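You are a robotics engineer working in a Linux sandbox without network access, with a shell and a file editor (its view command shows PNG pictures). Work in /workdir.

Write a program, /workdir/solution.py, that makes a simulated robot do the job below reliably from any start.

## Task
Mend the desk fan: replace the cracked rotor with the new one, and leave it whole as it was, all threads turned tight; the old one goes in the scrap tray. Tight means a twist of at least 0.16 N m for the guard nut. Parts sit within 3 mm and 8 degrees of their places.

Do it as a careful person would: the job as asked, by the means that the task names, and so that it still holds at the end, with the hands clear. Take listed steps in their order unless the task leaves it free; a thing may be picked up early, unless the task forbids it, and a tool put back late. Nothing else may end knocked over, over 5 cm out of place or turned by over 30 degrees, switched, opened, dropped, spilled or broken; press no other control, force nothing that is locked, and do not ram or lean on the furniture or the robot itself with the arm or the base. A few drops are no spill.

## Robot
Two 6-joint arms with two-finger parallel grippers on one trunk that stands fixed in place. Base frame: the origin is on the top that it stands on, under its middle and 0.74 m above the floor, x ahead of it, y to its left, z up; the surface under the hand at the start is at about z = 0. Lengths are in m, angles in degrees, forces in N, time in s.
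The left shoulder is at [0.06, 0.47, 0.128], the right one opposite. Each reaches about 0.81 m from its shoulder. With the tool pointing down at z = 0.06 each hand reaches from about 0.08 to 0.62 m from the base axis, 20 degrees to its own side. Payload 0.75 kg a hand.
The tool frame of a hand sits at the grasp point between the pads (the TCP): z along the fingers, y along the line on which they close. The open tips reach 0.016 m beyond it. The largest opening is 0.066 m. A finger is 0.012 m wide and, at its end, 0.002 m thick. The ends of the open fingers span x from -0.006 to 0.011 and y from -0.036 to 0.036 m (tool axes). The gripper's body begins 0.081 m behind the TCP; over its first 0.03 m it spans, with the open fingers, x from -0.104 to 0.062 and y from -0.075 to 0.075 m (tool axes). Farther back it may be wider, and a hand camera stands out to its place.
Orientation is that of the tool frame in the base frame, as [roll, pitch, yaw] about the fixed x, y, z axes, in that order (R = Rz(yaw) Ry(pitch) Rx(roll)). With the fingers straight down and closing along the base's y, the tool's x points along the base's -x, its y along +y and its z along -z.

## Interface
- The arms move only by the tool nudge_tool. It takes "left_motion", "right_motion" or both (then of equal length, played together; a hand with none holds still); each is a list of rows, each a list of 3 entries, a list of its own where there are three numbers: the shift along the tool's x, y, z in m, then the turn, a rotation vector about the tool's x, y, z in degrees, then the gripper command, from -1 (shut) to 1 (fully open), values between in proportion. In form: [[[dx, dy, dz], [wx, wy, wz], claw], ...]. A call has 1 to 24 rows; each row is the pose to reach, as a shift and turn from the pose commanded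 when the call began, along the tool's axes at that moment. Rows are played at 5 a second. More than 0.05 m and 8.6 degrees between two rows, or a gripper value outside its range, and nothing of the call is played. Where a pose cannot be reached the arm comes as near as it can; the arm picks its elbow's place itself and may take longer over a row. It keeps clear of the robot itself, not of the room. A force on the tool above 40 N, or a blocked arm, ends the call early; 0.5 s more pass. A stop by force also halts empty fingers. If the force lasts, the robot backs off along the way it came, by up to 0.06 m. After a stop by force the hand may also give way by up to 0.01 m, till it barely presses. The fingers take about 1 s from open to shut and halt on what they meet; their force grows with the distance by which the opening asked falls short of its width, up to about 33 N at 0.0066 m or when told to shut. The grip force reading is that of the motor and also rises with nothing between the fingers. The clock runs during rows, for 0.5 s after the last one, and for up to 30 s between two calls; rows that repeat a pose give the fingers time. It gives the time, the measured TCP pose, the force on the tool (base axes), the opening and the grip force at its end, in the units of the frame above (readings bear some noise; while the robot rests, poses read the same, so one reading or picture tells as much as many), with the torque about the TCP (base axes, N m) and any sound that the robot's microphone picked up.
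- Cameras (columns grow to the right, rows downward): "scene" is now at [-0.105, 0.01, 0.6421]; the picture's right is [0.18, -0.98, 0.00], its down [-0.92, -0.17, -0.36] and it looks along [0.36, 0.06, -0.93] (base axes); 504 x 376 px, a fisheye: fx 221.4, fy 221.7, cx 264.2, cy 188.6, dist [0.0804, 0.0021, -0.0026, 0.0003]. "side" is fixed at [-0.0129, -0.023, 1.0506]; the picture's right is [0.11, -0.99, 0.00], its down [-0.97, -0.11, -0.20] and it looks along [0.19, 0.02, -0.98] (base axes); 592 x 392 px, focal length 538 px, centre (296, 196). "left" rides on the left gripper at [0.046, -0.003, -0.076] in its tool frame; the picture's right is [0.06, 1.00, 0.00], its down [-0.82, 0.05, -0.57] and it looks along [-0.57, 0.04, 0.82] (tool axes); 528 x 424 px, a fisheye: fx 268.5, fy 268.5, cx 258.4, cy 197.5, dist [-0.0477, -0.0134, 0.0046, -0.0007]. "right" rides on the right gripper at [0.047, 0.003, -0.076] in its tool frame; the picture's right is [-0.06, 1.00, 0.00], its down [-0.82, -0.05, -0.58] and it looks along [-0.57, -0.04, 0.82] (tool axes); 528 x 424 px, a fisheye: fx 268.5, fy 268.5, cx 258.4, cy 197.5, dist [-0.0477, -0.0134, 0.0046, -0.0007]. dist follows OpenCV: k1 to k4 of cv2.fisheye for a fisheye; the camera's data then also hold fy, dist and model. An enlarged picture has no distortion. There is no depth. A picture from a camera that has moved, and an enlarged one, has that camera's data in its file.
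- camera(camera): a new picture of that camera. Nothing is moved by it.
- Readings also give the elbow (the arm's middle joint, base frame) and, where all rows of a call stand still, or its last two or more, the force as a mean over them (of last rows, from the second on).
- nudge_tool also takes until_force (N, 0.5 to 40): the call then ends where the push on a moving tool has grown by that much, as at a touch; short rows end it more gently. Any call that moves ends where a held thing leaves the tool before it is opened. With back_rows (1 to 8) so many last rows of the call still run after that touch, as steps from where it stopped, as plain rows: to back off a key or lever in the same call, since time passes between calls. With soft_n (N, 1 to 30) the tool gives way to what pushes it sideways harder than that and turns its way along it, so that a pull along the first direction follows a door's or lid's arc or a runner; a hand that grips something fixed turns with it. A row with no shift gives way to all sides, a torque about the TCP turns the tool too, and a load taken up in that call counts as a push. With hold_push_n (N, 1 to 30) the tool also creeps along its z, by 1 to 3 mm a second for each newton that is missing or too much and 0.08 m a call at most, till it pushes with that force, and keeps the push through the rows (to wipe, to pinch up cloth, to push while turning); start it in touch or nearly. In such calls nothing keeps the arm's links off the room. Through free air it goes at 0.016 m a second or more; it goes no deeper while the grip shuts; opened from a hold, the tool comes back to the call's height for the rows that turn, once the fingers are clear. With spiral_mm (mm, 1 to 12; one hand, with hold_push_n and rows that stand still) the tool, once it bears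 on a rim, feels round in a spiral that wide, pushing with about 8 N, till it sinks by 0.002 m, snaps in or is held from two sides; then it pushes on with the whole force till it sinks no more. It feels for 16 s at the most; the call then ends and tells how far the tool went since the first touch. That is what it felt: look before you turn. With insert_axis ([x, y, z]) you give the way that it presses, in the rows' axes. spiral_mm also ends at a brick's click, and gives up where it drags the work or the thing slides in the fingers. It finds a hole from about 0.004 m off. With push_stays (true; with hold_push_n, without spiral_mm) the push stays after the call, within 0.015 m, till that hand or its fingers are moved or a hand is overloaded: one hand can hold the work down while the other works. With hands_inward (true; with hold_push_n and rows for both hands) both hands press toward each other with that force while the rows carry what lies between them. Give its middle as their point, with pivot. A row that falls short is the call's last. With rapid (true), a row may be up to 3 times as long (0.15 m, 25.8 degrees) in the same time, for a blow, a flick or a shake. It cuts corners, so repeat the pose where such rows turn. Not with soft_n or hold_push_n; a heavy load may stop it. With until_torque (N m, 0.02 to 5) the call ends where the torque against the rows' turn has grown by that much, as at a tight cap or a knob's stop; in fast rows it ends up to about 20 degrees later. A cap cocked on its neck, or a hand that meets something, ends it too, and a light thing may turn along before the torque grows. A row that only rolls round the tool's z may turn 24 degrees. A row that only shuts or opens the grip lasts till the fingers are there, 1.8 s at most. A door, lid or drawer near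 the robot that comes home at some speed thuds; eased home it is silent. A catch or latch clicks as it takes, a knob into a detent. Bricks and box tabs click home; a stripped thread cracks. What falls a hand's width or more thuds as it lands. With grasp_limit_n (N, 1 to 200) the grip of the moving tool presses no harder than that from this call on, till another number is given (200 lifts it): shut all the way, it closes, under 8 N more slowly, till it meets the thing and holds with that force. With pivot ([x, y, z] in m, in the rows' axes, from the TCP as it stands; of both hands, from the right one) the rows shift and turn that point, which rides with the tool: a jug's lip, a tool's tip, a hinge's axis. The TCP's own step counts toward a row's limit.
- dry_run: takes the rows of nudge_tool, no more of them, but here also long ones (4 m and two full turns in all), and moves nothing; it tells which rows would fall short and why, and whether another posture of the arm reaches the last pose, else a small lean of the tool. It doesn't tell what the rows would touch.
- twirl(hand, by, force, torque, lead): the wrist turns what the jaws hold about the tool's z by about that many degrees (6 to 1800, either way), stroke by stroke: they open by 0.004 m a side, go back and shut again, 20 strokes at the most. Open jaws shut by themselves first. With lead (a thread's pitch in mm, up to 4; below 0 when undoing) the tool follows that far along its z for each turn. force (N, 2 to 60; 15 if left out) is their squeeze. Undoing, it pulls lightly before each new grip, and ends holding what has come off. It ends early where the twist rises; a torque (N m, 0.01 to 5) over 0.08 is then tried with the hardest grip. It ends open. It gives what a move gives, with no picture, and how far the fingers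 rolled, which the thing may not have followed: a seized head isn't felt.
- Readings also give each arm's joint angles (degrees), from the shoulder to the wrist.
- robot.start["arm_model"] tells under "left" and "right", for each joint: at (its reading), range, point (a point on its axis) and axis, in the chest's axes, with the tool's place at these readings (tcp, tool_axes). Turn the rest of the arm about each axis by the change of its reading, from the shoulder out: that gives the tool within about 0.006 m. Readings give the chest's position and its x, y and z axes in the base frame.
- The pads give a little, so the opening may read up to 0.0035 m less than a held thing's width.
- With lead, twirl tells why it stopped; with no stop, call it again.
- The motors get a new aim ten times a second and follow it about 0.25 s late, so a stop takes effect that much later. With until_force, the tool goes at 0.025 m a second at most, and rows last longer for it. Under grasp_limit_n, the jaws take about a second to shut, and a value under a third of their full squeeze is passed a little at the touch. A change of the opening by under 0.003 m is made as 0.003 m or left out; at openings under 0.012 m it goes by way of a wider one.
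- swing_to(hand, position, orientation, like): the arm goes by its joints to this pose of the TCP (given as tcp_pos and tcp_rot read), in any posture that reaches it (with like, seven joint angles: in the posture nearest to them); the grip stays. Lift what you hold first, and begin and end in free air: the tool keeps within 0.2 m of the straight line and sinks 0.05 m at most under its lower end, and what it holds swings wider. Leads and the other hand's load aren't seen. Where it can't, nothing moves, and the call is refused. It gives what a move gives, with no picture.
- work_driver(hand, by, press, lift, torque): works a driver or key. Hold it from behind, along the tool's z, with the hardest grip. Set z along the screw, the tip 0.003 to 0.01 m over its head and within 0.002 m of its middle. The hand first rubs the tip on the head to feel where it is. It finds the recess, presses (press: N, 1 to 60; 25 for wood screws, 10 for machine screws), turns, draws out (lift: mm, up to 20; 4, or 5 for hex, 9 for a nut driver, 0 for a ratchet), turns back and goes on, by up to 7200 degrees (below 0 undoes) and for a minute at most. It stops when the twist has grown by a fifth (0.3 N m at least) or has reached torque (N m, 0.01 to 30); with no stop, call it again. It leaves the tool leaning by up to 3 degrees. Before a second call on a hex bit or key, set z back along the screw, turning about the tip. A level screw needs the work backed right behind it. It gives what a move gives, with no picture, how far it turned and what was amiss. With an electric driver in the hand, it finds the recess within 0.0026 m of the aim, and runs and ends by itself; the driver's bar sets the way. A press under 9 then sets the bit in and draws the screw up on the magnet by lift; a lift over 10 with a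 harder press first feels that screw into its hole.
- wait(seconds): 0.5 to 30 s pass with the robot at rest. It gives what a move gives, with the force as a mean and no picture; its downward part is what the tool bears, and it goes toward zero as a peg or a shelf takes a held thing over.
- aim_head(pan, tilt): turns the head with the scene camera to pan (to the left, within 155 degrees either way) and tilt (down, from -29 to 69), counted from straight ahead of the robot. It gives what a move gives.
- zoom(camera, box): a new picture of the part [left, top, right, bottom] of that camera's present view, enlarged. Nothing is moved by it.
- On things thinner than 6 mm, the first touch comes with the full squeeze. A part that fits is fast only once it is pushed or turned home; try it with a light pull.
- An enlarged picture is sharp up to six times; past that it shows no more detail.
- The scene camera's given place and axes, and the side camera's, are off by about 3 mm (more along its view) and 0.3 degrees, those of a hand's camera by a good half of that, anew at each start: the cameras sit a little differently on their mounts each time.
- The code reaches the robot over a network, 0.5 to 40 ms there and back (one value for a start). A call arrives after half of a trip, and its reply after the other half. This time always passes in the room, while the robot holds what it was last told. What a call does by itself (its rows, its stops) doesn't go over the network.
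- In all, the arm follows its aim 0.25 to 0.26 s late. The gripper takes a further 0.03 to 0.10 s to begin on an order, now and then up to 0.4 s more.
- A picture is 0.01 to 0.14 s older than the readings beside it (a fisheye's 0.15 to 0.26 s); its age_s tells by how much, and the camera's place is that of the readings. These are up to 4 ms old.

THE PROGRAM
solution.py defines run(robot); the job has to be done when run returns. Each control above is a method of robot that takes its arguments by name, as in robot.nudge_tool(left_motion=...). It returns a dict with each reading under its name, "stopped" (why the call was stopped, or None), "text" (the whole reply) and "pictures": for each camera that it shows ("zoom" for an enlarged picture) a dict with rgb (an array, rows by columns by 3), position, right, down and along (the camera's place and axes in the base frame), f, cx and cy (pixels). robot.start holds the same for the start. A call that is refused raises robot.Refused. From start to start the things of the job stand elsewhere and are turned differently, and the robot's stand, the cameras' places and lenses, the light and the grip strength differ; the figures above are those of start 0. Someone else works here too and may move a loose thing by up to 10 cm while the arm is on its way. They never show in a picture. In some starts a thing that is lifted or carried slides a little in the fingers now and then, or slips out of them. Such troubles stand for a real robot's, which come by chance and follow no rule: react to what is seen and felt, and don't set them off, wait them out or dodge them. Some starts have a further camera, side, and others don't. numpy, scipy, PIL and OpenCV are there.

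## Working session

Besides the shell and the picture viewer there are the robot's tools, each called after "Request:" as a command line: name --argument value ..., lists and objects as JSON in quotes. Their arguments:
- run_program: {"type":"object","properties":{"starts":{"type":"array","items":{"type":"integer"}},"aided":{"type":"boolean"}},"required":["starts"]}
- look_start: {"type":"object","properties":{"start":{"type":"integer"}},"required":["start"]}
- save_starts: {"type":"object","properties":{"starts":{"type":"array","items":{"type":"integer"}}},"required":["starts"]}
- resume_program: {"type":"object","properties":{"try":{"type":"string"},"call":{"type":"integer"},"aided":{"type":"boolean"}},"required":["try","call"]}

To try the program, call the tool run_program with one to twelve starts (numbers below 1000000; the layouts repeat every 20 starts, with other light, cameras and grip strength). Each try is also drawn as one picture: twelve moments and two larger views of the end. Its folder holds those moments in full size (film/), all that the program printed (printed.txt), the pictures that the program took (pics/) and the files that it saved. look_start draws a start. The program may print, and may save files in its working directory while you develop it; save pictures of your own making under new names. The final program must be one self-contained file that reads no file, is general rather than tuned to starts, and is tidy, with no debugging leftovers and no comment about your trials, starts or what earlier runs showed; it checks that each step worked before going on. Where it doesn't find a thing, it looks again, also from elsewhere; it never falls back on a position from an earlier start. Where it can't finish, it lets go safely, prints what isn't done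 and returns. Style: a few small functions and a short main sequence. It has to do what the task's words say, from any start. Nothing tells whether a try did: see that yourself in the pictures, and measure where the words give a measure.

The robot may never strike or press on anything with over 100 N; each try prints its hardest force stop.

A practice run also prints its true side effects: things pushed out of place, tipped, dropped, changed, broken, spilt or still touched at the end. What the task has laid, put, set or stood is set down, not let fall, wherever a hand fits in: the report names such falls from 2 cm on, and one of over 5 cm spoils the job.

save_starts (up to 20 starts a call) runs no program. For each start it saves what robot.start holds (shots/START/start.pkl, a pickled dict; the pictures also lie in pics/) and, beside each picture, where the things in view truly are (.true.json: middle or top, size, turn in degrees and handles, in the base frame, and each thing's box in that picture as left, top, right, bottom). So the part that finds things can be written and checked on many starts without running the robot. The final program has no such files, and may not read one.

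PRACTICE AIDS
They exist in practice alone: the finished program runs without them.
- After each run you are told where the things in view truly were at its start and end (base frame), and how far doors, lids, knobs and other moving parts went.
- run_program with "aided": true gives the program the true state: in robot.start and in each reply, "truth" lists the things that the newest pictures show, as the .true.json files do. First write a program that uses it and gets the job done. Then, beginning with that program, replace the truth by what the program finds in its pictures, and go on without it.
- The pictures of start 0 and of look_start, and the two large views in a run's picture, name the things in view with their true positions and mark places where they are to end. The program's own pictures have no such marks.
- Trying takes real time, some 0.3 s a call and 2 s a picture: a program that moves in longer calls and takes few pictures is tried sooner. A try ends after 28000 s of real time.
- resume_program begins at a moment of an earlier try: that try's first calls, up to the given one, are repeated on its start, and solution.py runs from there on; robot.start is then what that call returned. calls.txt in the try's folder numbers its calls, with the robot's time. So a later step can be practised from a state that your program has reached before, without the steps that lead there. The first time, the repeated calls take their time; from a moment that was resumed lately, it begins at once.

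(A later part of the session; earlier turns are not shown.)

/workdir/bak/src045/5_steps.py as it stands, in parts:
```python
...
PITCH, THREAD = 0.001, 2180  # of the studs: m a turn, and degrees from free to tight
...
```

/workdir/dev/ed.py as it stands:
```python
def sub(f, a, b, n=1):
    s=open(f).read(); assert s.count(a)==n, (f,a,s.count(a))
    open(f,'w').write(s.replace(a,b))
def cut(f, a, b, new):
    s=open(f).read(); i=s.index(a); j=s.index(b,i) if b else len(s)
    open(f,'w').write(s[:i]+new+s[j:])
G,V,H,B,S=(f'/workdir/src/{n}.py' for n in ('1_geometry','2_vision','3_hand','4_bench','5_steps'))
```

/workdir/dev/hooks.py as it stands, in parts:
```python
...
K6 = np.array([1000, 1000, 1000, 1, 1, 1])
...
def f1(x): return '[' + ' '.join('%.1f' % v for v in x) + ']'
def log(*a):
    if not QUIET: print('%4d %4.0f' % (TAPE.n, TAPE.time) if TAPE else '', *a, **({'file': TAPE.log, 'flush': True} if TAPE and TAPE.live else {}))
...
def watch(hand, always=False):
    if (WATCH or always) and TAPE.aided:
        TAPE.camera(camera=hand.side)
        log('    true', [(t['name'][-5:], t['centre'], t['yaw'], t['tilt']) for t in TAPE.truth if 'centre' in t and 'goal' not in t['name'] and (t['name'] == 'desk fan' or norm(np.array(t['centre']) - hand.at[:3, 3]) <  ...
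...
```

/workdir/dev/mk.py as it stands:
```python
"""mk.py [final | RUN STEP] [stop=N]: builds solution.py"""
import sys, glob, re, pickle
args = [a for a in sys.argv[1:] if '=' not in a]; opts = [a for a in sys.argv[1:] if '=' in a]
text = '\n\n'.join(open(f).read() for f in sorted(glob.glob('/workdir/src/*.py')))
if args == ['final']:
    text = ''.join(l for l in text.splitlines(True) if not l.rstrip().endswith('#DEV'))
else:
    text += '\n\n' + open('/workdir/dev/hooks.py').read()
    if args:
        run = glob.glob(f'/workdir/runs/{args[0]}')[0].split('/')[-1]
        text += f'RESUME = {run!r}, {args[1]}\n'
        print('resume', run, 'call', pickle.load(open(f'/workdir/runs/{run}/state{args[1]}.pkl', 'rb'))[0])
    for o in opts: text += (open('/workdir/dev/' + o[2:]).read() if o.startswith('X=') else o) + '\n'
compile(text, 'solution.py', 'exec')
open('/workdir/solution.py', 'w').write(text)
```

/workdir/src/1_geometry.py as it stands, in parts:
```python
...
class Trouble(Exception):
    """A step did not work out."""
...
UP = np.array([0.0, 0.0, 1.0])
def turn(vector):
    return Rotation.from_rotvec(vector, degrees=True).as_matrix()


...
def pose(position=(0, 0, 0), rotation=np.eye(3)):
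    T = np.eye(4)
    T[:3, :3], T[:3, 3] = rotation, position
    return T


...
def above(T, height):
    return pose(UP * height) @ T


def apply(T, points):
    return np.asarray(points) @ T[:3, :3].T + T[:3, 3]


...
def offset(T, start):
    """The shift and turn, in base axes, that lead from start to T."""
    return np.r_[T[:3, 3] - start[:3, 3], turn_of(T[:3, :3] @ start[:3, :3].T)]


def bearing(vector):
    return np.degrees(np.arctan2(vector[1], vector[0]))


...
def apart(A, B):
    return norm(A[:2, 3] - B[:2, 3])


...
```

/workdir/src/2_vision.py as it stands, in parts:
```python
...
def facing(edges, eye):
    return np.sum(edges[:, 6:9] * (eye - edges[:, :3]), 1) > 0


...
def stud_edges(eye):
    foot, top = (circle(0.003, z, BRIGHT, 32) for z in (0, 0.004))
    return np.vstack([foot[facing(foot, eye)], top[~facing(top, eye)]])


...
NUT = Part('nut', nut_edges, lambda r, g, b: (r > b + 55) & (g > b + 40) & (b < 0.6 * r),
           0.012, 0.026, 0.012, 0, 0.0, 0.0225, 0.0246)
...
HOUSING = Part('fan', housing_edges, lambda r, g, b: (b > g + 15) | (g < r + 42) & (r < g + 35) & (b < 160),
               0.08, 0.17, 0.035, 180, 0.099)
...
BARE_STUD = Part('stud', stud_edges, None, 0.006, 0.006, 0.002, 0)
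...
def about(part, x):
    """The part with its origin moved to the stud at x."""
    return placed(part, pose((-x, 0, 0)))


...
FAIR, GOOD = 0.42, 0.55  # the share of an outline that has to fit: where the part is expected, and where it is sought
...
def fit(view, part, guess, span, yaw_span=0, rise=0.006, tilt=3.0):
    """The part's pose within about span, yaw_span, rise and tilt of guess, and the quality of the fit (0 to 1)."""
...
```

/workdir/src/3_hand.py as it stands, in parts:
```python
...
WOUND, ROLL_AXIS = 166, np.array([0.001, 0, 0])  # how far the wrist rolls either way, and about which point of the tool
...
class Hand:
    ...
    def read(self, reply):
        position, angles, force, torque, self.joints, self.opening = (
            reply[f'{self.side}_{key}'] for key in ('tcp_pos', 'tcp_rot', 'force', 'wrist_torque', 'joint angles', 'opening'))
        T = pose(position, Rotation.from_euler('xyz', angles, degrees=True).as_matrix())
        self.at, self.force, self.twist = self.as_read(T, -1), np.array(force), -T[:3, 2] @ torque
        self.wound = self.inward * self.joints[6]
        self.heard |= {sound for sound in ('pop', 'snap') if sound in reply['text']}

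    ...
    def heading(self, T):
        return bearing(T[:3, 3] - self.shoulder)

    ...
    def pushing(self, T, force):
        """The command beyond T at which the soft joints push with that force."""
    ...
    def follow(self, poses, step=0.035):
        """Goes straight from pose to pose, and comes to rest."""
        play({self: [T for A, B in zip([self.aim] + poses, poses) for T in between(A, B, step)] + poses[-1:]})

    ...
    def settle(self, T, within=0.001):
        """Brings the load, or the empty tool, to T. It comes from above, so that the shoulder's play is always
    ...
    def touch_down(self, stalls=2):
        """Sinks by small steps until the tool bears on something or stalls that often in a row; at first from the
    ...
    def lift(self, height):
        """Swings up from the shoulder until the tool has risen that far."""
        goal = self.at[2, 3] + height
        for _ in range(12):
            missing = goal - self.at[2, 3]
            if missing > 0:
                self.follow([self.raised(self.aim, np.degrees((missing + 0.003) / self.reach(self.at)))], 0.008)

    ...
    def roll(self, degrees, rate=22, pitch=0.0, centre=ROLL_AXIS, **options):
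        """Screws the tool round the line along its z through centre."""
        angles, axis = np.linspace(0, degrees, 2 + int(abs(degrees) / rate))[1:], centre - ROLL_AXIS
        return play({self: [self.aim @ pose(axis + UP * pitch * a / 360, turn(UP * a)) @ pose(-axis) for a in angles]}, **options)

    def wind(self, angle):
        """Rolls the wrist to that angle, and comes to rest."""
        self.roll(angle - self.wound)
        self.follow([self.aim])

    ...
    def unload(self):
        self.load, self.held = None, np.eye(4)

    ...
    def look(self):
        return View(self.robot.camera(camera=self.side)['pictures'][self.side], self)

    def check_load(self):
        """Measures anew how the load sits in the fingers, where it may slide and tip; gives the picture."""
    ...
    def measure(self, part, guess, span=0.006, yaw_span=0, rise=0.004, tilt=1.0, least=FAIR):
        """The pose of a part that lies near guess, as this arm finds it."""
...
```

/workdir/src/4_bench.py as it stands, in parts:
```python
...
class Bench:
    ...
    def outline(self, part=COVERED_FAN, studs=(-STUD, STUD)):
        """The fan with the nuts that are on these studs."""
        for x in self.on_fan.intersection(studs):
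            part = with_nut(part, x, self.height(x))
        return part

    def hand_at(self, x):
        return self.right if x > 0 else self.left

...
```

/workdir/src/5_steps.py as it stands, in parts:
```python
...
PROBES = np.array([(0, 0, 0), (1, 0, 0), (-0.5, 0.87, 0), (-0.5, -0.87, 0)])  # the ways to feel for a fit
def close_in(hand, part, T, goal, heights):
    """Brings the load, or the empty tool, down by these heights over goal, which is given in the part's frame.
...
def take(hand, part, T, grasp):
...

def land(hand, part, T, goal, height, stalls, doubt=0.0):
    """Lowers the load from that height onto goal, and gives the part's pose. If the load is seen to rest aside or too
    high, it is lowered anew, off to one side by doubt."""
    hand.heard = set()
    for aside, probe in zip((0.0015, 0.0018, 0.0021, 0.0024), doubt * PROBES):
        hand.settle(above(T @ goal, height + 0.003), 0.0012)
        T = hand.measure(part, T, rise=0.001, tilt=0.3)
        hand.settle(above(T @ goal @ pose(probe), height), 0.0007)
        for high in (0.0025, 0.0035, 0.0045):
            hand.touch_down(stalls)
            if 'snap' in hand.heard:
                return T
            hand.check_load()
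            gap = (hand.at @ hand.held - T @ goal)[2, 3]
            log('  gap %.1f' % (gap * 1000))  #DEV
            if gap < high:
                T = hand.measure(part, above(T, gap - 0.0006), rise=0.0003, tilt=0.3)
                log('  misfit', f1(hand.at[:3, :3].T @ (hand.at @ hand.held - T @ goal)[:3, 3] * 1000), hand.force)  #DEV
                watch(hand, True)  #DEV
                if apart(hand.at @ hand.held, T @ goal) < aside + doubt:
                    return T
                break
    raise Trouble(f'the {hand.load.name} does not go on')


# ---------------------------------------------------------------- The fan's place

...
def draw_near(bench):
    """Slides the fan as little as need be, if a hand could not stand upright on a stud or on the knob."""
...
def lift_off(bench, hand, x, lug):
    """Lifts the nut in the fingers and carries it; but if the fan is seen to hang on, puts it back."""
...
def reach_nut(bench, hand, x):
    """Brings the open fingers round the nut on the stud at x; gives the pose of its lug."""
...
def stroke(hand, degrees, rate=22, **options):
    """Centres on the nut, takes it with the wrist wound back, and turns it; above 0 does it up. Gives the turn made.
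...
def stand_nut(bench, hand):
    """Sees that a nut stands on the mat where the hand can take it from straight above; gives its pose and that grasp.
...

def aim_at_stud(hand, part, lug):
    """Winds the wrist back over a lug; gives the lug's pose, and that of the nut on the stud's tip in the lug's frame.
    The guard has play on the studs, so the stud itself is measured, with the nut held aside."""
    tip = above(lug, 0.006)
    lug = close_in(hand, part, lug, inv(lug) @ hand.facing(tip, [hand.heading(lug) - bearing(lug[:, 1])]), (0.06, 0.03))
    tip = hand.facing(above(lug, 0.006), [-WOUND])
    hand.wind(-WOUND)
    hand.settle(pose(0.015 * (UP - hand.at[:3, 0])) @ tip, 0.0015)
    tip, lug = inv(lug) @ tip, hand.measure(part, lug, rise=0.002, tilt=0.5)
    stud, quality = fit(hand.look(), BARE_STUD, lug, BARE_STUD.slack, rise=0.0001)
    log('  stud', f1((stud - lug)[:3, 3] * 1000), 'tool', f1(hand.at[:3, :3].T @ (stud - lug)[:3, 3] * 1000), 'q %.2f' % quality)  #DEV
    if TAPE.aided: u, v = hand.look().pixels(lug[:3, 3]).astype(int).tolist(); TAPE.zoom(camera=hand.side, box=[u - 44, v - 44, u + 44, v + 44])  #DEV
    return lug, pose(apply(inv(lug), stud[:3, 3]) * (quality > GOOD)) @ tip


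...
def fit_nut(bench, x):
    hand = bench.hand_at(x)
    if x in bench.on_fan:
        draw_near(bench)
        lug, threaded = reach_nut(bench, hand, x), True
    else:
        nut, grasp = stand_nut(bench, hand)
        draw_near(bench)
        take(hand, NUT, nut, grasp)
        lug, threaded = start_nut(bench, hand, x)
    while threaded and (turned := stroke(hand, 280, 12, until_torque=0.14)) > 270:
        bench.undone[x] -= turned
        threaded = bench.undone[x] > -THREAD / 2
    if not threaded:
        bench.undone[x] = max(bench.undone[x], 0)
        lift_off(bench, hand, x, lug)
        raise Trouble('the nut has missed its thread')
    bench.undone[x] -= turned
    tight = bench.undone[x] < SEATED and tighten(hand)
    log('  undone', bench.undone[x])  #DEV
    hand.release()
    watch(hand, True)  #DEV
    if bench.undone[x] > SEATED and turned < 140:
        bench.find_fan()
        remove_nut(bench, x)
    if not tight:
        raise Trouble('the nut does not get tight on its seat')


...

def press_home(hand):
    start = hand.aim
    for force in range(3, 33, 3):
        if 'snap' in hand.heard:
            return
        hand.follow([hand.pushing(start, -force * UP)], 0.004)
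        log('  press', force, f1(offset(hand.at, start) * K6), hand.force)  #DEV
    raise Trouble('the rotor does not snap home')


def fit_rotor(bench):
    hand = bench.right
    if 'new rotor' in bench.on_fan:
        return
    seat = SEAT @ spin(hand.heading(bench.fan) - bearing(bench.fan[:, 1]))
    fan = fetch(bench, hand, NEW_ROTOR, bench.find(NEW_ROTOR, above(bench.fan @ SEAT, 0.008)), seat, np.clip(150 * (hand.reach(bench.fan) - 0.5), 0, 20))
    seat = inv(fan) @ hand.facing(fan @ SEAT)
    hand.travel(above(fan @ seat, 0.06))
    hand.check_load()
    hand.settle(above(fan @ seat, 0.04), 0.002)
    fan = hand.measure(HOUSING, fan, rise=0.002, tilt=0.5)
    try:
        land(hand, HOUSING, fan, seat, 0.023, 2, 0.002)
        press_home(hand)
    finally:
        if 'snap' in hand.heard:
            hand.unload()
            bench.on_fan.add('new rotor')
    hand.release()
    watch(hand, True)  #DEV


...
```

```bash
cd /workdir && for d in runs/05[3-9]* runs/060*; do sed -n '/==== step 4/,/==== step 5/p' $d/log.txt | grep -E "misfit" | sed 's/.*misfit \[//; s/\].*//' | awk '{printf "%.1f ", sqrt($1*$1+$2*$2)}'; echo -n "| "; done; echo; cat > /tmp/ed5.py <<'EOF'
exec(open('/workdir/dev/ed.py').read())
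sub(V, "for z in (0, 0.004))", "for z in (0, 0.007))")
cut(S, "def land(", "# ---------------------------------------------------------------- The fan's place", '''def land(hand, part, T, goal, height, stalls, probe=(0, 0, 0)):
    """Lowers the load from that height onto goal, shifted by probe. Gives the part's pose, and how far from goal the
    load is seen to rest."""
    hand.settle(above(T @ goal, height + 0.003), 0.0012)
    T = hand.measure(part, T, rise=0.001, tilt=0.3)
    hand.settle(above(T @ goal @ pose(probe), height), 0.0007)
    hand.heard = set()
    for high in (0.0025, 0.0035, 0.0045):
        hand.touch_down(stalls)
        if 'snap' in hand.heard:
            return T, 0.0
        hand.check_load()
        gap = (hand.at @ hand.held - T @ goal)[2, 3]
        log('  gap %.1f' % (gap * 1000))  #DEV
        if gap < high:
            T = hand.measure(part, above(T, gap - 0.0006), rise=0.0003, tilt=0.3)
            log('  misfit', f1(hand.at[:3, :3].T @ (hand.at @ hand.held - T @ goal)[:3, 3] * 1000), hand.force)  #DEV
            watch(hand, True)  #DEV
            return T, apart(hand.at @ hand.held, T @ goal)
    return T, gap


''')
cut(S, "def aim_at_stud(", "    bench.undone[x] -= turned\n    tight", '''def find_stud(hand, part, lug):
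    """Gives the lug's pose, and in its frame that of the nut on the stud's tip, with the wrist wound back. The guard
    has play on the studs, so the stud itself is measured, with the nut held aside."""
    tip = inv(lug) @ hand.facing(above(lug, 0.006), [-WOUND])
    hand.settle(pose(0.015 * (UP - hand.at[:3, 0])) @ lug @ tip, 0.0015)
    lug = hand.measure(part, lug, rise=0.002, tilt=0.5)
    stud, quality = fit(hand.look(), BARE_STUD, lug, BARE_STUD.slack, rise=0.0001)
    log('  stud', f1((stud - lug)[:3, 3] * 1000), 'tool', f1(hand.at[:3, :3].T @ (stud - lug)[:3, 3] * 1000), 'q %.2f' % quality)  #DEV
    return lug, pose(apply(inv(lug), stud[:3, 3])) @ tip if quality > GOOD else tip


def start_nut(bench, hand, x):
    """Sets the nut that the hand carries on the stud at x, and gives it its first turn."""
    part, lug = about(bench.outline(), x), bench.fan @ pose((x, 0, 0))
    across = hand.facing(above(lug, 0.006), [hand.heading(lug) - bearing(lug[:, 1])])
    lug = close_in(hand, part, lug, inv(lug) @ across, (0.06, 0.03))
    hand.wind(-WOUND)
    for _ in range(4):
        lug, miss = land(hand, part, *find_stud(hand, part, lug), 0.007, 1)
        if miss < 0.0025:
            break
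        hand.lift(0.008)
    else:
        raise Trouble('the nut does not go on its stud')
    hand.follow([hand.pushing(hand.aim, -2 * UP)], 0.003)
    centre = hand.held[:3, 3]
    hand.unload()
    bench.on_fan.add(x)
    bench.undone[x] = THREAD - 2 * WOUND
    hand.roll(WOUND - hand.wound, 8, PITCH, centre)
    return lug


def fit_nut(bench, x):
    hand = bench.hand_at(x)
    if x in bench.on_fan:
        draw_near(bench)
        lug = reach_nut(bench, hand, x)
    else:
        nut, grasp = stand_nut(bench, hand)
        draw_near(bench)
        take(hand, NUT, nut, grasp)
        lug = start_nut(bench, hand, x)
    while (turned := stroke(hand, 280, 12, until_torque=0.14)) > 270:
        bench.undone[x] -= turned
        if bench.undone[x] < -THREAD / 2:
            bench.undone[x] = 0
            lift_off(bench, hand, x, lug)
            raise Trouble('the nut has missed its thread')
''')
cut(S, "def press_home(", "def fit_rotor(", '''def press_home(hand, fan, seat):
    """Lowers the rotor onto its shaft, feeling round for it if need be, and presses until it snaps."""
    for probe in 0.002 * PROBES:
        fan, miss = land(hand, HOUSING, fan, seat, 0.023, 2, probe)
        if miss < 0.0037:
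            break
    else:
        raise Trouble('the rotor does not go on its shaft')
    start = hand.aim
    for force in range(3, 33, 3):
        if 'snap' in hand.heard:
            return
        hand.follow([hand.pushing(start, -force * UP)], 0.004)
        log('  press', force, f1(offset(hand.at, start) * K6), hand.force)  #DEV
    raise Trouble('the rotor does not snap home')


''')
sub(S, "        land(hand, HOUSING, fan, seat, 0.023, 2, 0.002)\n        press_home(hand)\n", "        press_home(hand, fan, seat)\n")
EOF
python3 /tmp/ed5.py && grep -n "def fit_rotor" -A22 src/5_steps.py
```

```text
0.6 | 0.3 | 0.4 | 0.6 | 0.4 | 0.4 | 0.5 | 0.8 | 0.5 | 0.5 | 0.6 | 0.6 | | | 0.3 | 0.4 | 0.6 | 0.4 | 0.5 | 0.5 | 0.5 | 0.5 | 0.5 | 0.7 | 0.6 | | 0.3 | 0.6 | 0.5 | 0.4 | 0.6 | 0.4 | 0.6 | 0.4 | 0.6 | 0.4 | 0.4 | 0.5 | | 0.5 | 0.6 | | 0.7 | 0.2 | 0.8 | 0.8 | 0.7 | 0.4 | 0.5 | 
443:def fit_rotor(bench):
444-    hand = bench.right
445-    if 'new rotor' in bench.on_fan:
446-        return
447-    seat = SEAT @ spin(hand.heading(bench.fan) - bearing(bench.fan[:, 1]))
448-    fan = fetch(bench, hand, NEW_ROTOR, bench.find(NEW_ROTOR, above(bench.fan @ SEAT, 0.008)), seat, np.clip(150 * (hand.reach(bench.fan) - 0.5), 0, 20))
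449-    seat = inv(fan) @ hand.facing(fan @ SEAT)
450-    hand.travel(above(fan @ seat, 0.06))
451-    hand.check_load()
452-    hand.settle(above(fan @ seat, 0.04), 0.002)
453-    fan = hand.measure(HOUSING, fan, rise=0.002, tilt=0.5)
454-    try:
455-        press_home(hand, fan, seat)
456-    finally:
457-        if 'snap' in hand.heard:
458-            hand.unload()
459-            bench.on_fan.add('new rotor')
460-    hand.release()
461-    watch(hand, True)  #DEV
462-
463-
464-# ---------------------------------------------------------------- The job
465-sed: can't read runs/054_start42/log.txt: No such file or directory
sed: can't read runs/054_start43/log.txt: No such file or directory
```

```bash
cd /workdir && cat > /tmp/ed6.py <<'EOF'
exec(open('/workdir/dev/ed.py').read())
sub(S, "0.0007)\n    hand.heard = set()\n", "0.0007)\n")
sub(S, '''    load is seen to rest."""\n''', '''    load is seen to rest."""\n    hand.heard = set()\n''')
EOF
python3 /tmp/ed6.py && python3 dev/mk.py
```

```text
(no output)
```

Request:
run_program --starts '[64,97,87,56,37,79,80,82]' --aided true

```text
start 64: the program ran to its end; ended at 536 s after 354 calls; force stops 7, the hardest at 58 N; side effects: df guard is still touched; df nut is still touched; picture: runs/061_start64/film.png
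truly, at the start (base frame, m): desk fan middle [0.343, -0.041, 0.053], turned -76.0 degrees; fan guard middle [0.343, -0.041, 0.104], turned -76.0 degrees; new rotor middle [0.203, -0.321, 0.014], turned -124.0 degrees; guard nut middle [0.322, 0.046, 0.106], turned -76.0 degrees; guard nut middle [0.364, -0.129, 0.106], turned -76.0 degrees; cracked rotor middle [0.342, -0.043, 0.078], turned -76.0 degrees; scrap tray top [0.194, 0.219, 0.004], turned -109.0 degrees; scrap tray middle [0.194, 0.219, 0.015], turned -109.0 degrees; leaflet middle [0.587, -0.12, 0.133], turned -93.0 degrees
truly, at the end (base frame, m): desk fan middle [0.327, -0.05, 0.083], turned 50.0 degrees; fan guard middle [0.354, -0.015, 0.108], turned 49.0 degrees; new rotor middle [0.203, -0.321, 0.014], turned -124.0 degrees; guard nut middle [0.326, -0.05, 0.188], turned 77.0 degrees; guard nut middle [0.387, 0.024, 0.035], turned 132.0 degrees; cracked rotor middle [0.342, -0.033, 0.094], turned 50.0 degrees; scrap tray top [0.194, 0.219, 0.004], turned -109.0 degrees; leaflet middle [0.636, -0.115, 0.133], turned -89.0 degrees; scrap tray middle [0.194, 0.219, 0.015], turned -109.0 degrees
Trouble in taking the right nut off: stopped in row 2 (right hand): the held thing left the tool; the commanded pose is now the measured one
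Trouble in taking the right nut off: the nut is not where it was
Trouble in taking the right nut off: the nut is still on its thread
Trouble in taking the right nut off: stopped in row 7 (right hand): the force on the tool passed its limit at 57 N (the readings are from after the stop); the commanded pose is now the measured one
Trouble in clearing away: stopped in row 16 (right hand): the force on the tool passed its limit at 49 N (the readings are from after the stop); the commanded pose is now the measured one
Trouble in clearing away: stopped in row 16 (right hand): the force on the tool passed its limit at 49 N (the readings are from after the stop); the commanded pose is now the measured one
Trouble in taking the right nut off: stopped in row 20 (right hand): the force on the tool passed its limit at 58 N (the readings are from after the stop); the commanded pose is now the measured one
Trouble in clearing away: stopped in row 23 (right hand): the force on the tool passed its limit at 50 N (the readings are from after the stop); the commanded pose is now the measured one
Trouble in clearing away: stopped in row 21 (right hand): the force on the tool passed its limit at 50 N (the readings are from after the stop); the commanded pose is now the measured one
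Trouble in clearing away: stopped in row 21 (right hand): the force on the tool passed its limit at 53 N (the readings are from after the stop); the commanded pose is now the measured one
Not done: taking the right nut off, taking the left nut off, taking the guard off, scrapping the cracked rotor, fitting the new rotor, fitting the guard, doing up the right nut, doing up the left nut, leaving the fan in its place

start 97: the program ran to its end; ended at 1075 s after 735 calls; force stops 0; side effects: none; picture: runs/061_start97/film.png
truly, at the start (base frame, m): desk fan middle [0.318, -0.048, 0.053], turned -87.0 degrees; fan guard middle [0.318, -0.048, 0.104], turned -87.0 degrees; new rotor middle [0.217, -0.305, 0.014], turned 129.0 degrees; guard nut middle [0.314, 0.042, 0.106], turned -87.0 degrees; guard nut middle [0.322, -0.138, 0.106], turned -87.0 degrees; cracked rotor middle [0.317, -0.05, 0.078], turned -87.0 degrees; scrap tray top [0.162, 0.221, 0.004], turned -120.0 degrees; leaflet middle [0.563, -0.071, 0.133], turned -88.0 degrees; scrap tray middle [0.162, 0.221, 0.015], turned -120.0 degrees
truly, at the end (base frame, m): desk fan middle [0.326, -0.042, 0.053], turned -85.0 degrees; fan guard middle [0.326, -0.041, 0.104], turned -85.0 degrees; new rotor middle [0.325, -0.039, 0.078], turned 140.0 degrees; guard nut middle [0.318, 0.048, 0.107], turned 53.0 degrees; guard nut middle [0.334, -0.131, 0.107], turned 68.0 degrees; cracked rotor middle [0.163, 0.216, 0.018], turned -153.0 degrees; scrap tray top [0.162, 0.22, 0.004], turned -120.0 degrees; scrap tray middle [0.162, 0.22, 0.015], turned -120.0 degrees
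Trouble in fitting the guard: the guard is not where it was
The fan is mended.

start 87: the program ran to its end; ended at 1062 s after 710 calls; force stops 0; side effects: none; picture: runs/061_start87/film.png
truly, at the start (base frame, m): desk fan middle [0.301, -0.021, 0.053], turned -90.0 degrees; fan guard middle [0.301, -0.021, 0.104], turned -90.0 degrees; new rotor middle [0.3, -0.237, 0.014], turned -80.0 degrees; guard nut middle [0.301, 0.069, 0.106], turned -90.0 degrees; guard nut middle [0.3, -0.111, 0.106], turned -90.0 degrees; cracked rotor middle [0.299, -0.023, 0.078], turned -90.0 degrees; scrap tray top [0.286, 0.254, 0.004], turned -111.0 degrees; leaflet middle [0.511, -0.151, 0.133], turned -88.0 degrees; scrap tray middle [0.286, 0.254, 0.015], turned -111.0 degrees
truly, at the end (base frame, m): desk fan middle [0.303, -0.018, 0.053], turned -82.0 degrees; fan guard middle [0.303, -0.017, 0.104], turned -83.0 degrees; new rotor middle [0.303, -0.021, 0.078], turned -57.0 degrees; guard nut middle [0.291, 0.071, 0.107], turned 24.0 degrees; guard nut middle [0.315, -0.107, 0.107], turned 47.0 degrees; cracked rotor middle [0.295, 0.247, 0.018], turned -37.0 degrees; scrap tray top [0.286, 0.254, 0.004], turned -111.0 degrees; scrap tray middle [0.286, 0.254, 0.015], turned -111.0 degrees; leaflet middle [0.511, -0.151, 0.133], turned -88.0 degrees
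The fan is mended.

start 56: the program ran to its end; ended at 1250 s after 809 calls; force stops 0; side effects: none; picture: runs/061_start56/film.png
truly, at the start (base frame, m): desk fan middle [0.345, 0.054, 0.053], turned -59.0 degrees; fan guard middle [0.345, 0.054, 0.104], turned -59.0 degrees; new rotor middle [0.367, -0.19, 0.014], turned -82.0 degrees; guard nut middle [0.298, 0.131, 0.106], turned -59.0 degrees; guard nut middle [0.391, -0.023, 0.106], turned -59.0 degrees; cracked rotor middle [0.344, 0.052, 0.078], turned -59.0 degrees; scrap tray top [0.32, 0.318, 0.004], turned -80.0 degrees; scrap tray middle [0.32, 0.318, 0.015], turned -80.0 degrees; leaflet middle [0.614, 0.083, 0.133], turned -87.0 degrees
truly, at the end (base frame, m): desk fan middle [0.327, 0.039, 0.053], turned -66.0 degrees; fan guard middle [0.327, 0.039, 0.104], turned -66.0 degrees; new rotor middle [0.326, 0.037, 0.078], turned -69.0 degrees; guard nut middle [0.29, 0.121, 0.107], turned 97.0 degrees; guard nut middle [0.363, -0.043, 0.107], turned 35.0 degrees; cracked rotor middle [0.32, 0.317, 0.018], turned -25.0 degrees; scrap tray top [0.321, 0.318, 0.004], turned -80.0 degrees; scrap tray middle [0.321, 0.318, 0.015], turned -80.0 degrees
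The fan is mended.

start 37: the program ran to its end; ended at 1035 s after 707 calls; force stops 0; side effects: none; picture: runs/061_start37/film.png
truly, at the start (base frame, m): desk fan middle [0.318, -0.048, 0.053], turned -87.0 degrees; fan guard middle [0.318, -0.048, 0.104], turned -87.0 degrees; new rotor middle [0.217, -0.305, 0.014], turned 129.0 degrees; guard nut middle [0.314, 0.042, 0.106], turned -87.0 degrees; guard nut middle [0.322, -0.138, 0.106], turned -87.0 degrees; cracked rotor middle [0.317, -0.05, 0.078], turned -87.0 degrees; scrap tray top [0.162, 0.221, 0.004], turned -120.0 degrees; scrap tray middle [0.162, 0.221, 0.015], turned -120.0 degrees; leaflet middle [0.563, -0.071, 0.133], turned -88.0 degrees
truly, at the end (base frame, m): desk fan middle [0.328, -0.04, 0.053], turned -79.0 degrees; fan guard middle [0.328, -0.04, 0.104], turned -79.0 degrees; new rotor middle [0.327, -0.038, 0.078], turned 141.0 degrees; guard nut middle [0.311, 0.048, 0.107], turned 56.0 degrees; guard nut middle [0.344, -0.129, 0.107], turned 36.0 degrees; cracked rotor middle [0.163, 0.22, 0.018], turned -153.0 degrees; scrap tray top [0.162, 0.22, 0.004], turned -120.0 degrees; scrap tray middle [0.162, 0.22, 0.015], turned -120.0 degrees
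The fan is mended.

start 79: the program ran to its end; ended at 1099 s after 728 calls; force stops 0; side effects: none; picture: runs/061_start79/film.png
truly, at the start (base frame, m): desk fan middle [0.203, -0.065, 0.053], turned -51.0 degrees; fan guard middle [0.203, -0.065, 0.104], turned -51.0 degrees; new rotor middle [0.396, -0.297, 0.014], turned 161.0 degrees; guard nut middle [0.147, 0.005, 0.106], turned -51.0 degrees; guard nut middle [0.259, -0.135, 0.106], turned -51.0 degrees; cracked rotor middle [0.203, -0.068, 0.078], turned -51.0 degrees; scrap tray top [0.279, 0.252, 0.004], turned -107.0 degrees; scrap tray middle [0.279, 0.252, 0.015], turned -107.0 degrees; leaflet middle [0.6, -0.002, 0.133], turned -90.0 degrees
truly, at the end (base frame, m): desk fan middle [0.188, -0.076, 0.053], turned -49.0 degrees; fan guard middle [0.188, -0.075, 0.104], turned -49.0 degrees; new rotor middle [0.186, -0.075, 0.078], turned -157.0 degrees; guard nut middle [0.129, -0.008, 0.107], turned -1.0 degrees; guard nut middle [0.247, -0.144, 0.107], turned 96.0 degrees; cracked rotor middle [0.28, 0.259, 0.018], turned -87.0 degrees; scrap tray top [0.279, 0.252, 0.004], turned -107.0 degrees; scrap tray middle [0.279, 0.252, 0.015], turned -107.0 degrees
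The fan is mended.

start 80: the program ran to its end; ended at 1293 s after 847 calls; force stops 0; side effects: none; picture: runs/061_start80/film.png
truly, at the start (base frame, m): desk fan middle [0.182, -0.021, 0.053], turned -96.0 degrees; fan guard middle [0.182, -0.021, 0.104], turned -96.0 degrees; new rotor middle [0.123, -0.294, 0.014], turned -73.0 degrees; guard nut middle [0.192, 0.068, 0.106], turned -96.0 degrees; guard nut middle [0.172, -0.111, 0.106], turned -96.0 degrees; cracked rotor middle [0.181, -0.023, 0.078], turned -96.0 degrees; scrap tray top [0.173, 0.269, 0.004], turned -82.0 degrees; leaflet middle [0.475, 0.102, 0.133], turned -76.0 degrees; scrap tray middle [0.173, 0.269, 0.015], turned -82.0 degrees
truly, at the end (base frame, m): desk fan middle [0.178, -0.019, 0.053], turned -99.0 degrees; fan guard middle [0.178, -0.019, 0.104], turned -99.0 degrees; new rotor middle [0.177, -0.022, 0.078], turned -63.0 degrees; guard nut middle [0.192, 0.07, 0.107], turned 38.0 degrees; guard nut middle [0.163, -0.108, 0.107], turned 52.0 degrees; cracked rotor middle [0.178, 0.285, 0.018], turned -143.0 degrees; scrap tray top [0.173, 0.267, 0.004], turned -82.0 degrees; scrap tray middle [0.173, 0.267, 0.015], turned -82.0 degrees; leaflet middle [0.475, 0.102, 0.133], turned -76.0 degrees
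Trouble in fitting the new rotor: the new rotor is not where it was
Trouble in doing up the right nut: stopped in row 6 (right hand): the held thing left the tool; the commanded pose is now the measured one
The fan is mended.

start 82: the program ran to its end; ended at 1152 s after 763 calls; force stops 1, the hardest at 40 N; side effects: none; picture: runs/061_start82/film.png
truly, at the start (base frame, m): desk fan middle [0.278, -0.084, 0.053], turned -112.0 degrees; fan guard middle [0.278, -0.084, 0.104], turned -112.0 degrees; new rotor middle [0.443, -0.346, 0.014], turned -153.0 degrees; guard nut middle [0.312, -0.001, 0.106], turned -112.0 degrees; guard nut middle [0.244, -0.168, 0.106], turned -112.0 degrees; cracked rotor middle [0.276, -0.085, 0.078], turned -112.0 degrees; scrap tray top [0.21, 0.25, 0.004], turned -99.0 degrees; leaflet middle [0.529, -0.003, 0.133], turned -91.0 degrees; scrap tray middle [0.21, 0.25, 0.015], turned -99.0 degrees
truly, at the end (base frame, m): desk fan middle [0.285, -0.073, 0.053], turned -113.0 degrees; fan guard middle [0.285, -0.073, 0.104], turned -113.0 degrees; new rotor middle [0.283, -0.074, 0.078], turned -110.0 degrees; guard nut middle [0.32, 0.01, 0.107], turned 81.0 degrees; guard nut middle [0.25, -0.156, 0.107], turned 22.0 degrees; cracked rotor middle [0.21, 0.239, 0.018], turned -87.0 degrees; scrap tray top [0.21, 0.25, 0.004], turned -99.0 degrees; scrap tray middle [0.21, 0.25, 0.015], turned -99.0 degrees
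Trouble in scrapping the cracked rotor: stopped in row 2 (left hand): the force on the tool passed its limit at 40 N (the readings are from after the stop); the commanded pose is now the measured one
The fan is mended.
```

```bash
cd /workdir && awk '$1>=78 && $1<=290' runs/061_start64/log.txt | grep -vE "settle|sink" | cut -c1-215 | head -120
```

```text
  83  127   fit nut r q 0.95 n 62 d [-0.3 0.3 0.8 0.0 0.0 -0.0] sd [0.2 0.3 0.5 0.1 0.1 0.1] at [379.5 -117.4 97.7] y63 t0.0 TRUE [375.0 -117.0 106.0] y-174.0 t0
  88  137   stroke -334 j7 -164.5 twist -0.40 [383.2 -121.0 121.7] 0.0244 [-2.3 -6.2 -2.9]
  94  145   fit nut r q 0.93 n 59 d [-0.6 0.1 -1.0 0.0 -0.0 0.0] sd [0.2 0.3 0.5 0.1 0.1 0.1] at [382.6 -121.4 97.2] y62 t0.0 TRUE [379.0 -121.0 106.0] y155.0 t0
  99  156   stroke -334 j7 -165.0 twist -0.27 [385.4 -125.3 120.7] 0.0244 [ 2.1 -0.5 -1.7]
 105  164   fit nut r q 1.00 n 60 d [0.7 0.5 0.8 0.0 -0.0 -0.0] sd [0.2 0.2 0.5 0.1 0.1 0.1] at [385.8 -124.5 97.4] y62 t0.0 TRUE [382.0 -124.0 106.0] y125.0 t0
 109  172   stroke -334 j7 -165.8 twist -0.07 [386.1 -123.6 121.7] 0.0217 [-0.1  1.  -3.1]
 115  180   fit nut r q 0.00 n 61 d [0.0 0.0 0.0 0.0 0.0 0.0] sd [8.0 8.0 4.0 0.1 0.1 0.1] at [387.5 -124.7 96.7] y62 t0.0 TRUE [370.0 -91.0 107.0] y105.0 t0
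 115  180 TROUBLE taking the right nut off the nut is not where it was
 130  199   fit fan S q 0.25 n 354 d [24.8 26.6 0.2 0.5 -0.2 -17.1] sd [2.0 0.5 2.4 0.6 0.5 0.5] at [351.8 -7.1 99.2] y-84 t0.5 TRUE [421.0 -17.0 53.0] y-124.0 t0
 130  199   fit fan S q 0.25 n 367 d [-6.1 16.9 -1.9 -0.2 -0.1 4.1] sd [2.2 0.7 2.4 0.7 0.8 0.9] at [320.8 -16.8 97.1] y-63 t0.2 TRUE [421.0 -17.0 53.0] y-124.0 t0
 131  199   fit fan S q 0.73 n 351 d [4.6 -0.3 -4.9 -0.5 0.3 -34.6] sd [0.6 0.1 0.7 0.1 0.2 0.1] at [418.6 -23.3 94.1] y-125 t0.6 TRUE [421.0 -17.0 53.0] y-124.0 t0
 131  199   fit fan S q 0.43 n 364 d [3.8 -4.0 2.8 2.1 0.9 -39.8] sd [1.3 0.2 1.5 0.2 0.3 0.2] at [417.8 -27.0 101.8] y-130 t2.2 TRUE [421.0 -17.0 53.0] y-124.0 t0
 135  214   fit fan r q 0.77 n 265 d [4.9 7.6 -5.0 0.2 -1.6 6.1] sd [0.2 0.3 0.2 0.3 0.3 0.1] at [423.5 -15.7 94.0] y-119 t1.6 TRUE [421.0 -17.0 53.0] y-124.0 t0
 135  214   tilt right [-4.8 0.2 0.0]
 138  219   fit fan r q 0.80 n 230 d [0.9 -0.5 2.8 -0.4 0.8 0.2] sd [0.1 0.2 0.1 0.2 0.2 0.1] at [422.3 -16.6 96.7] y-118 t0.9 TRUE [421.0 -17.0 53.0] y-124.0 t0
 145  234   slid [-28.0 -7.0 0.0 0.0 0.0 16.0] [7.8 6.2 0.6 1.6 -1.1 -0.7] [14.7 17.6 10.5]
 146  234     true [('k fan', [0.401, -0.016, 0.054], -109.0, 2), ('guard', [0.4, -0.016, 0.105], -110.0, 2), ('rotor', [0.399, -0.017, 0.079], -109.0, 2)]
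 147  235   slid [-28.0 -7.0 0.0 0.0 0.0 16.0] [0.2 -1.3 0.8 1.5 -0.8 -0.1] [20.7 25.1 12.7]
 148  235     true [('k fan', [0.394, -0.023, 0.054], -109.0, 1), ('guard', [0.393, -0.024, 0.105], -109.0, 1), ('rotor', [0.392, -0.025, 0.079], -109.0, 1)]
 163  252   fit fan S q 0.71 n 355 d [-26.5 -5.2 -4.3 -0.3 0.5 15.7] sd [0.5 0.1 0.6 0.1 0.1 0.2] at [392.1 -28.5 94.7] y-109 t0.5 TRUE [395.0 -22.0 53.0] y-109.0 t0
 163  252   fit fan S q 0.46 n 367 d [-27.2 -6.5 1.3 -2.2 -0.0 17.3] sd [0.9 0.2 1.0 0.2 0.2 0.3] at [391.4 -29.8 100.3] y-107 t2.1 TRUE [395.0 -22.0 53.0] y-109.0 t0
 165  256   free ahead 0.540
 165  256   spot [174.0 -89.0 0.0] margin 0.011
 165  256   spot [297.0 -233.0 0.0] margin 0.010
 169  264   fit fan r q 0.87 n 213 d [2.7 6.8 -4.6 0.7 1.3 6.1] sd [0.4 0.1 1.0 0.4 0.3 0.2] at [365.8 -106.9 94.4] y-103 t1.5 TRUE [395.0 -22.0 53.0] y-109.0 t0
 169  264   tilt right [-3.4 0.6 0.0]
 171  267   fit fan r q 0.76 n 160 d [1.3 -0.3 -0.3 0.6 -0.4 0.6] sd [0.3 0.1 0.6 0.3 0.7 0.2] at [369.3 -108.2 94.1] y-102 t0.8 TRUE [395.0 -22.0 53.0] y-109.0 t0
 172  267   fit nut r q 0.98 n 64 d [0.0 -0.0 0.0 -0.0 0.0 -0.0] sd [0.3 0.1 0.6 0.1 0.1 0.1] at [369.3 -108.2 98.7] y-102 t0.8 TRUE [366.0 -107.0 107.0] y120.0 t0
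 179  275   fit nut r q 0.95 n 59 d [2.4 1.0 0.5 -0.0 -0.0 -0.0] sd [0.1 0.2 0.5 0.1 0.1 0.1] at [370.2 -107.7 97.9] y65 t0.0 TRUE [366.0 -107.0 107.0] y120.0 t0
 186  290   stroke -332 j7 -165.7 twist -0.06 [371.6 -108.9 122.4] 0.0248 [-2.3 -4.3 -2.4]
 192  297   fit nut r q 0.98 n 64 d [0.4 0.9 -0.7 -0.0 0.0 -0.0] sd [0.1 0.2 0.5 0.1 0.1 0.1] at [372.1 -108.0 99.1] y65 t0.0 TRUE [368.0 -108.0 108.0] y92.0 t0
 196  306   stroke -333 j7 -166.0 twist -0.06 [373.2 -108.3 122.2] 0.0247 [-6.1 -7.7 -5.3]
 199  308   fit fan r q 0.32 n 95 d [-5.7 -2.7 1.6 -1.4 4.1 7.0] sd [0.8 0.6 2.8 1.0 1.7 0.6] at [367.5 -111.0 95.7] y-95 t3.8 TRUE [390.0 -33.0 64.0] y-110.0 t12
 199  308   fit fan r q 0.65 n 85 d [-2.1 -0.7 5.4 -0.6 3.8 -2.2] sd [0.5 0.3 1.4 0.5 1.5 0.5] at [370.2 -109.2 125.9] y-104 t11.3 TRUE [390.0 -33.0 64.0] y-110.0 t12
 199  308   behind standing 0.32 hanging 0.65
 200  308     true [('k fan', [0.39, -0.033, 0.065], -110.0, 12), ('d nut', [0.368, -0.108, 0.136], 72.0, 12)]
 201  312 TROUBLE taking the right nut off the nut is still on its thread
 217  332   fit fan S q 0.71 n 356 d [-2.7 -8.3 -4.6 -0.3 0.4 0.7] sd [0.5 0.1 0.6 0.1 0.1 0.2] at [389.4 -36.7 94.4] y-108 t0.5 TRUE [392.0 -30.0 53.0] y-108.0 t0
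 217  332   fit fan S q 0.45 n 364 d [-0.7 -8.7 -6.8 0.4 -5.6 1.9] sd [0.7 0.1 0.8 0.3 0.2 0.3] at [391.4 -37.2 92.2] y-107 t5.6 TRUE [392.0 -30.0 53.0] y-108.0 t0
 221  344   fit fan r q 0.79 n 269 d [3.5 4.3 -6.1 -0.5 -0.3 6.1] sd [0.1 0.3 0.2 0.4 0.2 0.2] at [392.9 -32.4 92.9] y-102 t0.6 TRUE [392.0 -30.0 53.0] y-108.0 t0
 221  344   tilt right [-4.0 0.7 0.0]
 224  349   fit fan r q 0.70 n 245 d [1.6 1.6 1.5 0.3 -0.2 0.1] sd [0.1 0.3 0.1 0.2 0.2 0.1] at [394.0 -30.2 94.4] y-102 t0.4 TRUE [392.0 -30.0 53.0] y-108.0 t0
 227  355   slid [-28.0 -7.0 0.0 0.0 0.0 16.0] [6.1 3.7 1.6 1.8 -1.1 -0.8] [18.4 26.2 13.7]
 228  355     true [('k fan', [0.37, -0.032, 0.055], -93.0, 2), ('guard', [0.369, -0.033, 0.105], -93.0, 2), ('rotor', [0.368, -0.035, 0.079], -93.0, 2)]
 229  356   slid [-28.0 -7.0 0.0 0.0 0.0 16.0] [0.9 -0.7 1.5 1.5 -1.0 0.3] [18.3 24.3 14.1]
 230  356     true [('k fan', [0.365, -0.037, 0.054], -92.0, 1), ('guard', [0.364, -0.038, 0.105], -92.0, 1), ('rotor', [0.363, -0.039, 0.079], -92.0, 1)]
 245  373   fit fan S q 0.72 n 355 d [-25.6 -5.4 -5.1 -0.2 0.4 14.3] sd [0.4 0.1 0.5 0.2 0.1 0.2] at [363.8 -42.1 93.9] y-94 t0.4 TRUE [366.0 -36.0 53.0] y-92.0 t0
 245  373   fit fan S q 0.45 n 367 d [-27.2 -3.8 2.0 1.3 -0.7 13.0] sd [0.8 0.2 1.0 0.2 0.2 0.3] at [362.2 -40.6 101.0] y-95 t1.4 TRUE [366.0 -36.0 53.0] y-92.0 t0
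 247  378   free ahead 0.534
 247  378   spot [153.0 -122.0 0.0] margin 0.010
 247  378   spot [327.0 -266.0 0.0] margin 0.010
 251  385   fit fan r q 0.81 n 159 d [6.6 6.4 -3.9 1.1 0.5 8.4] sd [0.4 0.1 0.9 0.3 0.6 0.2] at [364.3 -125.5 95.1] y-86 t1.2 TRUE [366.0 -36.0 53.0] y-92.0 t0
 251  385   tilt right [-2.8 0.3 0.0]
 253  388   fit fan r q 0.80 n 178 d [1.1 -0.8 -0.4 0.1 -0.4 0.2] sd [0.3 0.1 0.5 0.2 0.5 0.1] at [366.2 -127.8 94.7] y-85 t0.4 TRUE [366.0 -36.0 53.0] y-92.0 t0
 254  388   fit nut r q 1.00 n 64 d [-0.1 -0.0 0.1 -0.0 -0.0 -0.0] sd [0.3 0.1 0.6 0.1 0.1 0.1] at [366.1 -127.8 100.7] y-85 t0.4 TRUE [363.0 -126.0 109.0] y90.0 t0
 261  396   fit nut r q 0.97 n 59 d [0.9 -0.9 -0.4 -0.0 -0.0 0.0] sd [0.2 0.2 0.5 0.1 0.1 0.1] at [366.3 -127.8 100.1] y-144 t0.0 TRUE [363.0 -126.0 109.0] y90.0 t0
 265  402   stroke -180 j7 -165.1 twist -0.07 [368.1 -127.5 121.2] 0.0248 [-2.1 -1.4 -3.6]
 268  405   fit fan r q 0.36 n 80 d [-9.2 -2.8 0.2 0.2 0.2 7.5] sd [1.0 0.5 3.5 1.0 1.2 0.6] at [358.9 -130.3 94.9] y-78 t0.3 TRUE [366.0 -47.0 67.0] y-99.0 t15
 268  405   fit fan r q 0.34 n 77 d [-10.8 10.0 -0.8 -0.3 -0.3 -1.2] sd [1.3 0.7 3.2 0.7 1.4 0.9] at [356.4 -116.7 123.1] y-87 t11.4 TRUE [366.0 -47.0 67.0] y-99.0 t15
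 268  405   behind standing 0.36 hanging 0.34
 269  405     true [('k fan', [0.366, -0.047, 0.067], -99.0, 15), ('d nut', [0.364, -0.125, 0.139], -82.0, 15)]
 271  413   !! nudge_tool ['stopped in row 7 (right hand): the force on the tool passed its limit at 57 N (the readings are from after the stop); the commanded pose is now the measured one']
 271  413 TROUBLE taking the right nut off stopped in row 7 (right hand): the force on the tool passed its limit at 57 N (the readings are from after the stop); the commanded pose is now the measured one
 280  424   free ahead 0.537
 280  424   spot [153.0 -122.0 0.0] margin 0.010
 280  424   spot [327.0 -266.0 0.0] margin 0.010
 281  428   !! nudge_tool ['stopped in row 16 (right hand): the force on the tool passed its limit at 49 N (the readings are from after the stop); the commanded pose is now the measured one']
 281  428 TROUBLE clearing away stopped in row 16 (right hand): the force on the tool passed its limit at 49 N (the readings are from after the stop); the commanded pose is now the measured one
 290  439   free ahead 0.534
 290  439   spot [153.0 -122.0 0.0] margin 0.010
 290  439   spot [327.0 -266.0 0.0] margin 0.010
```

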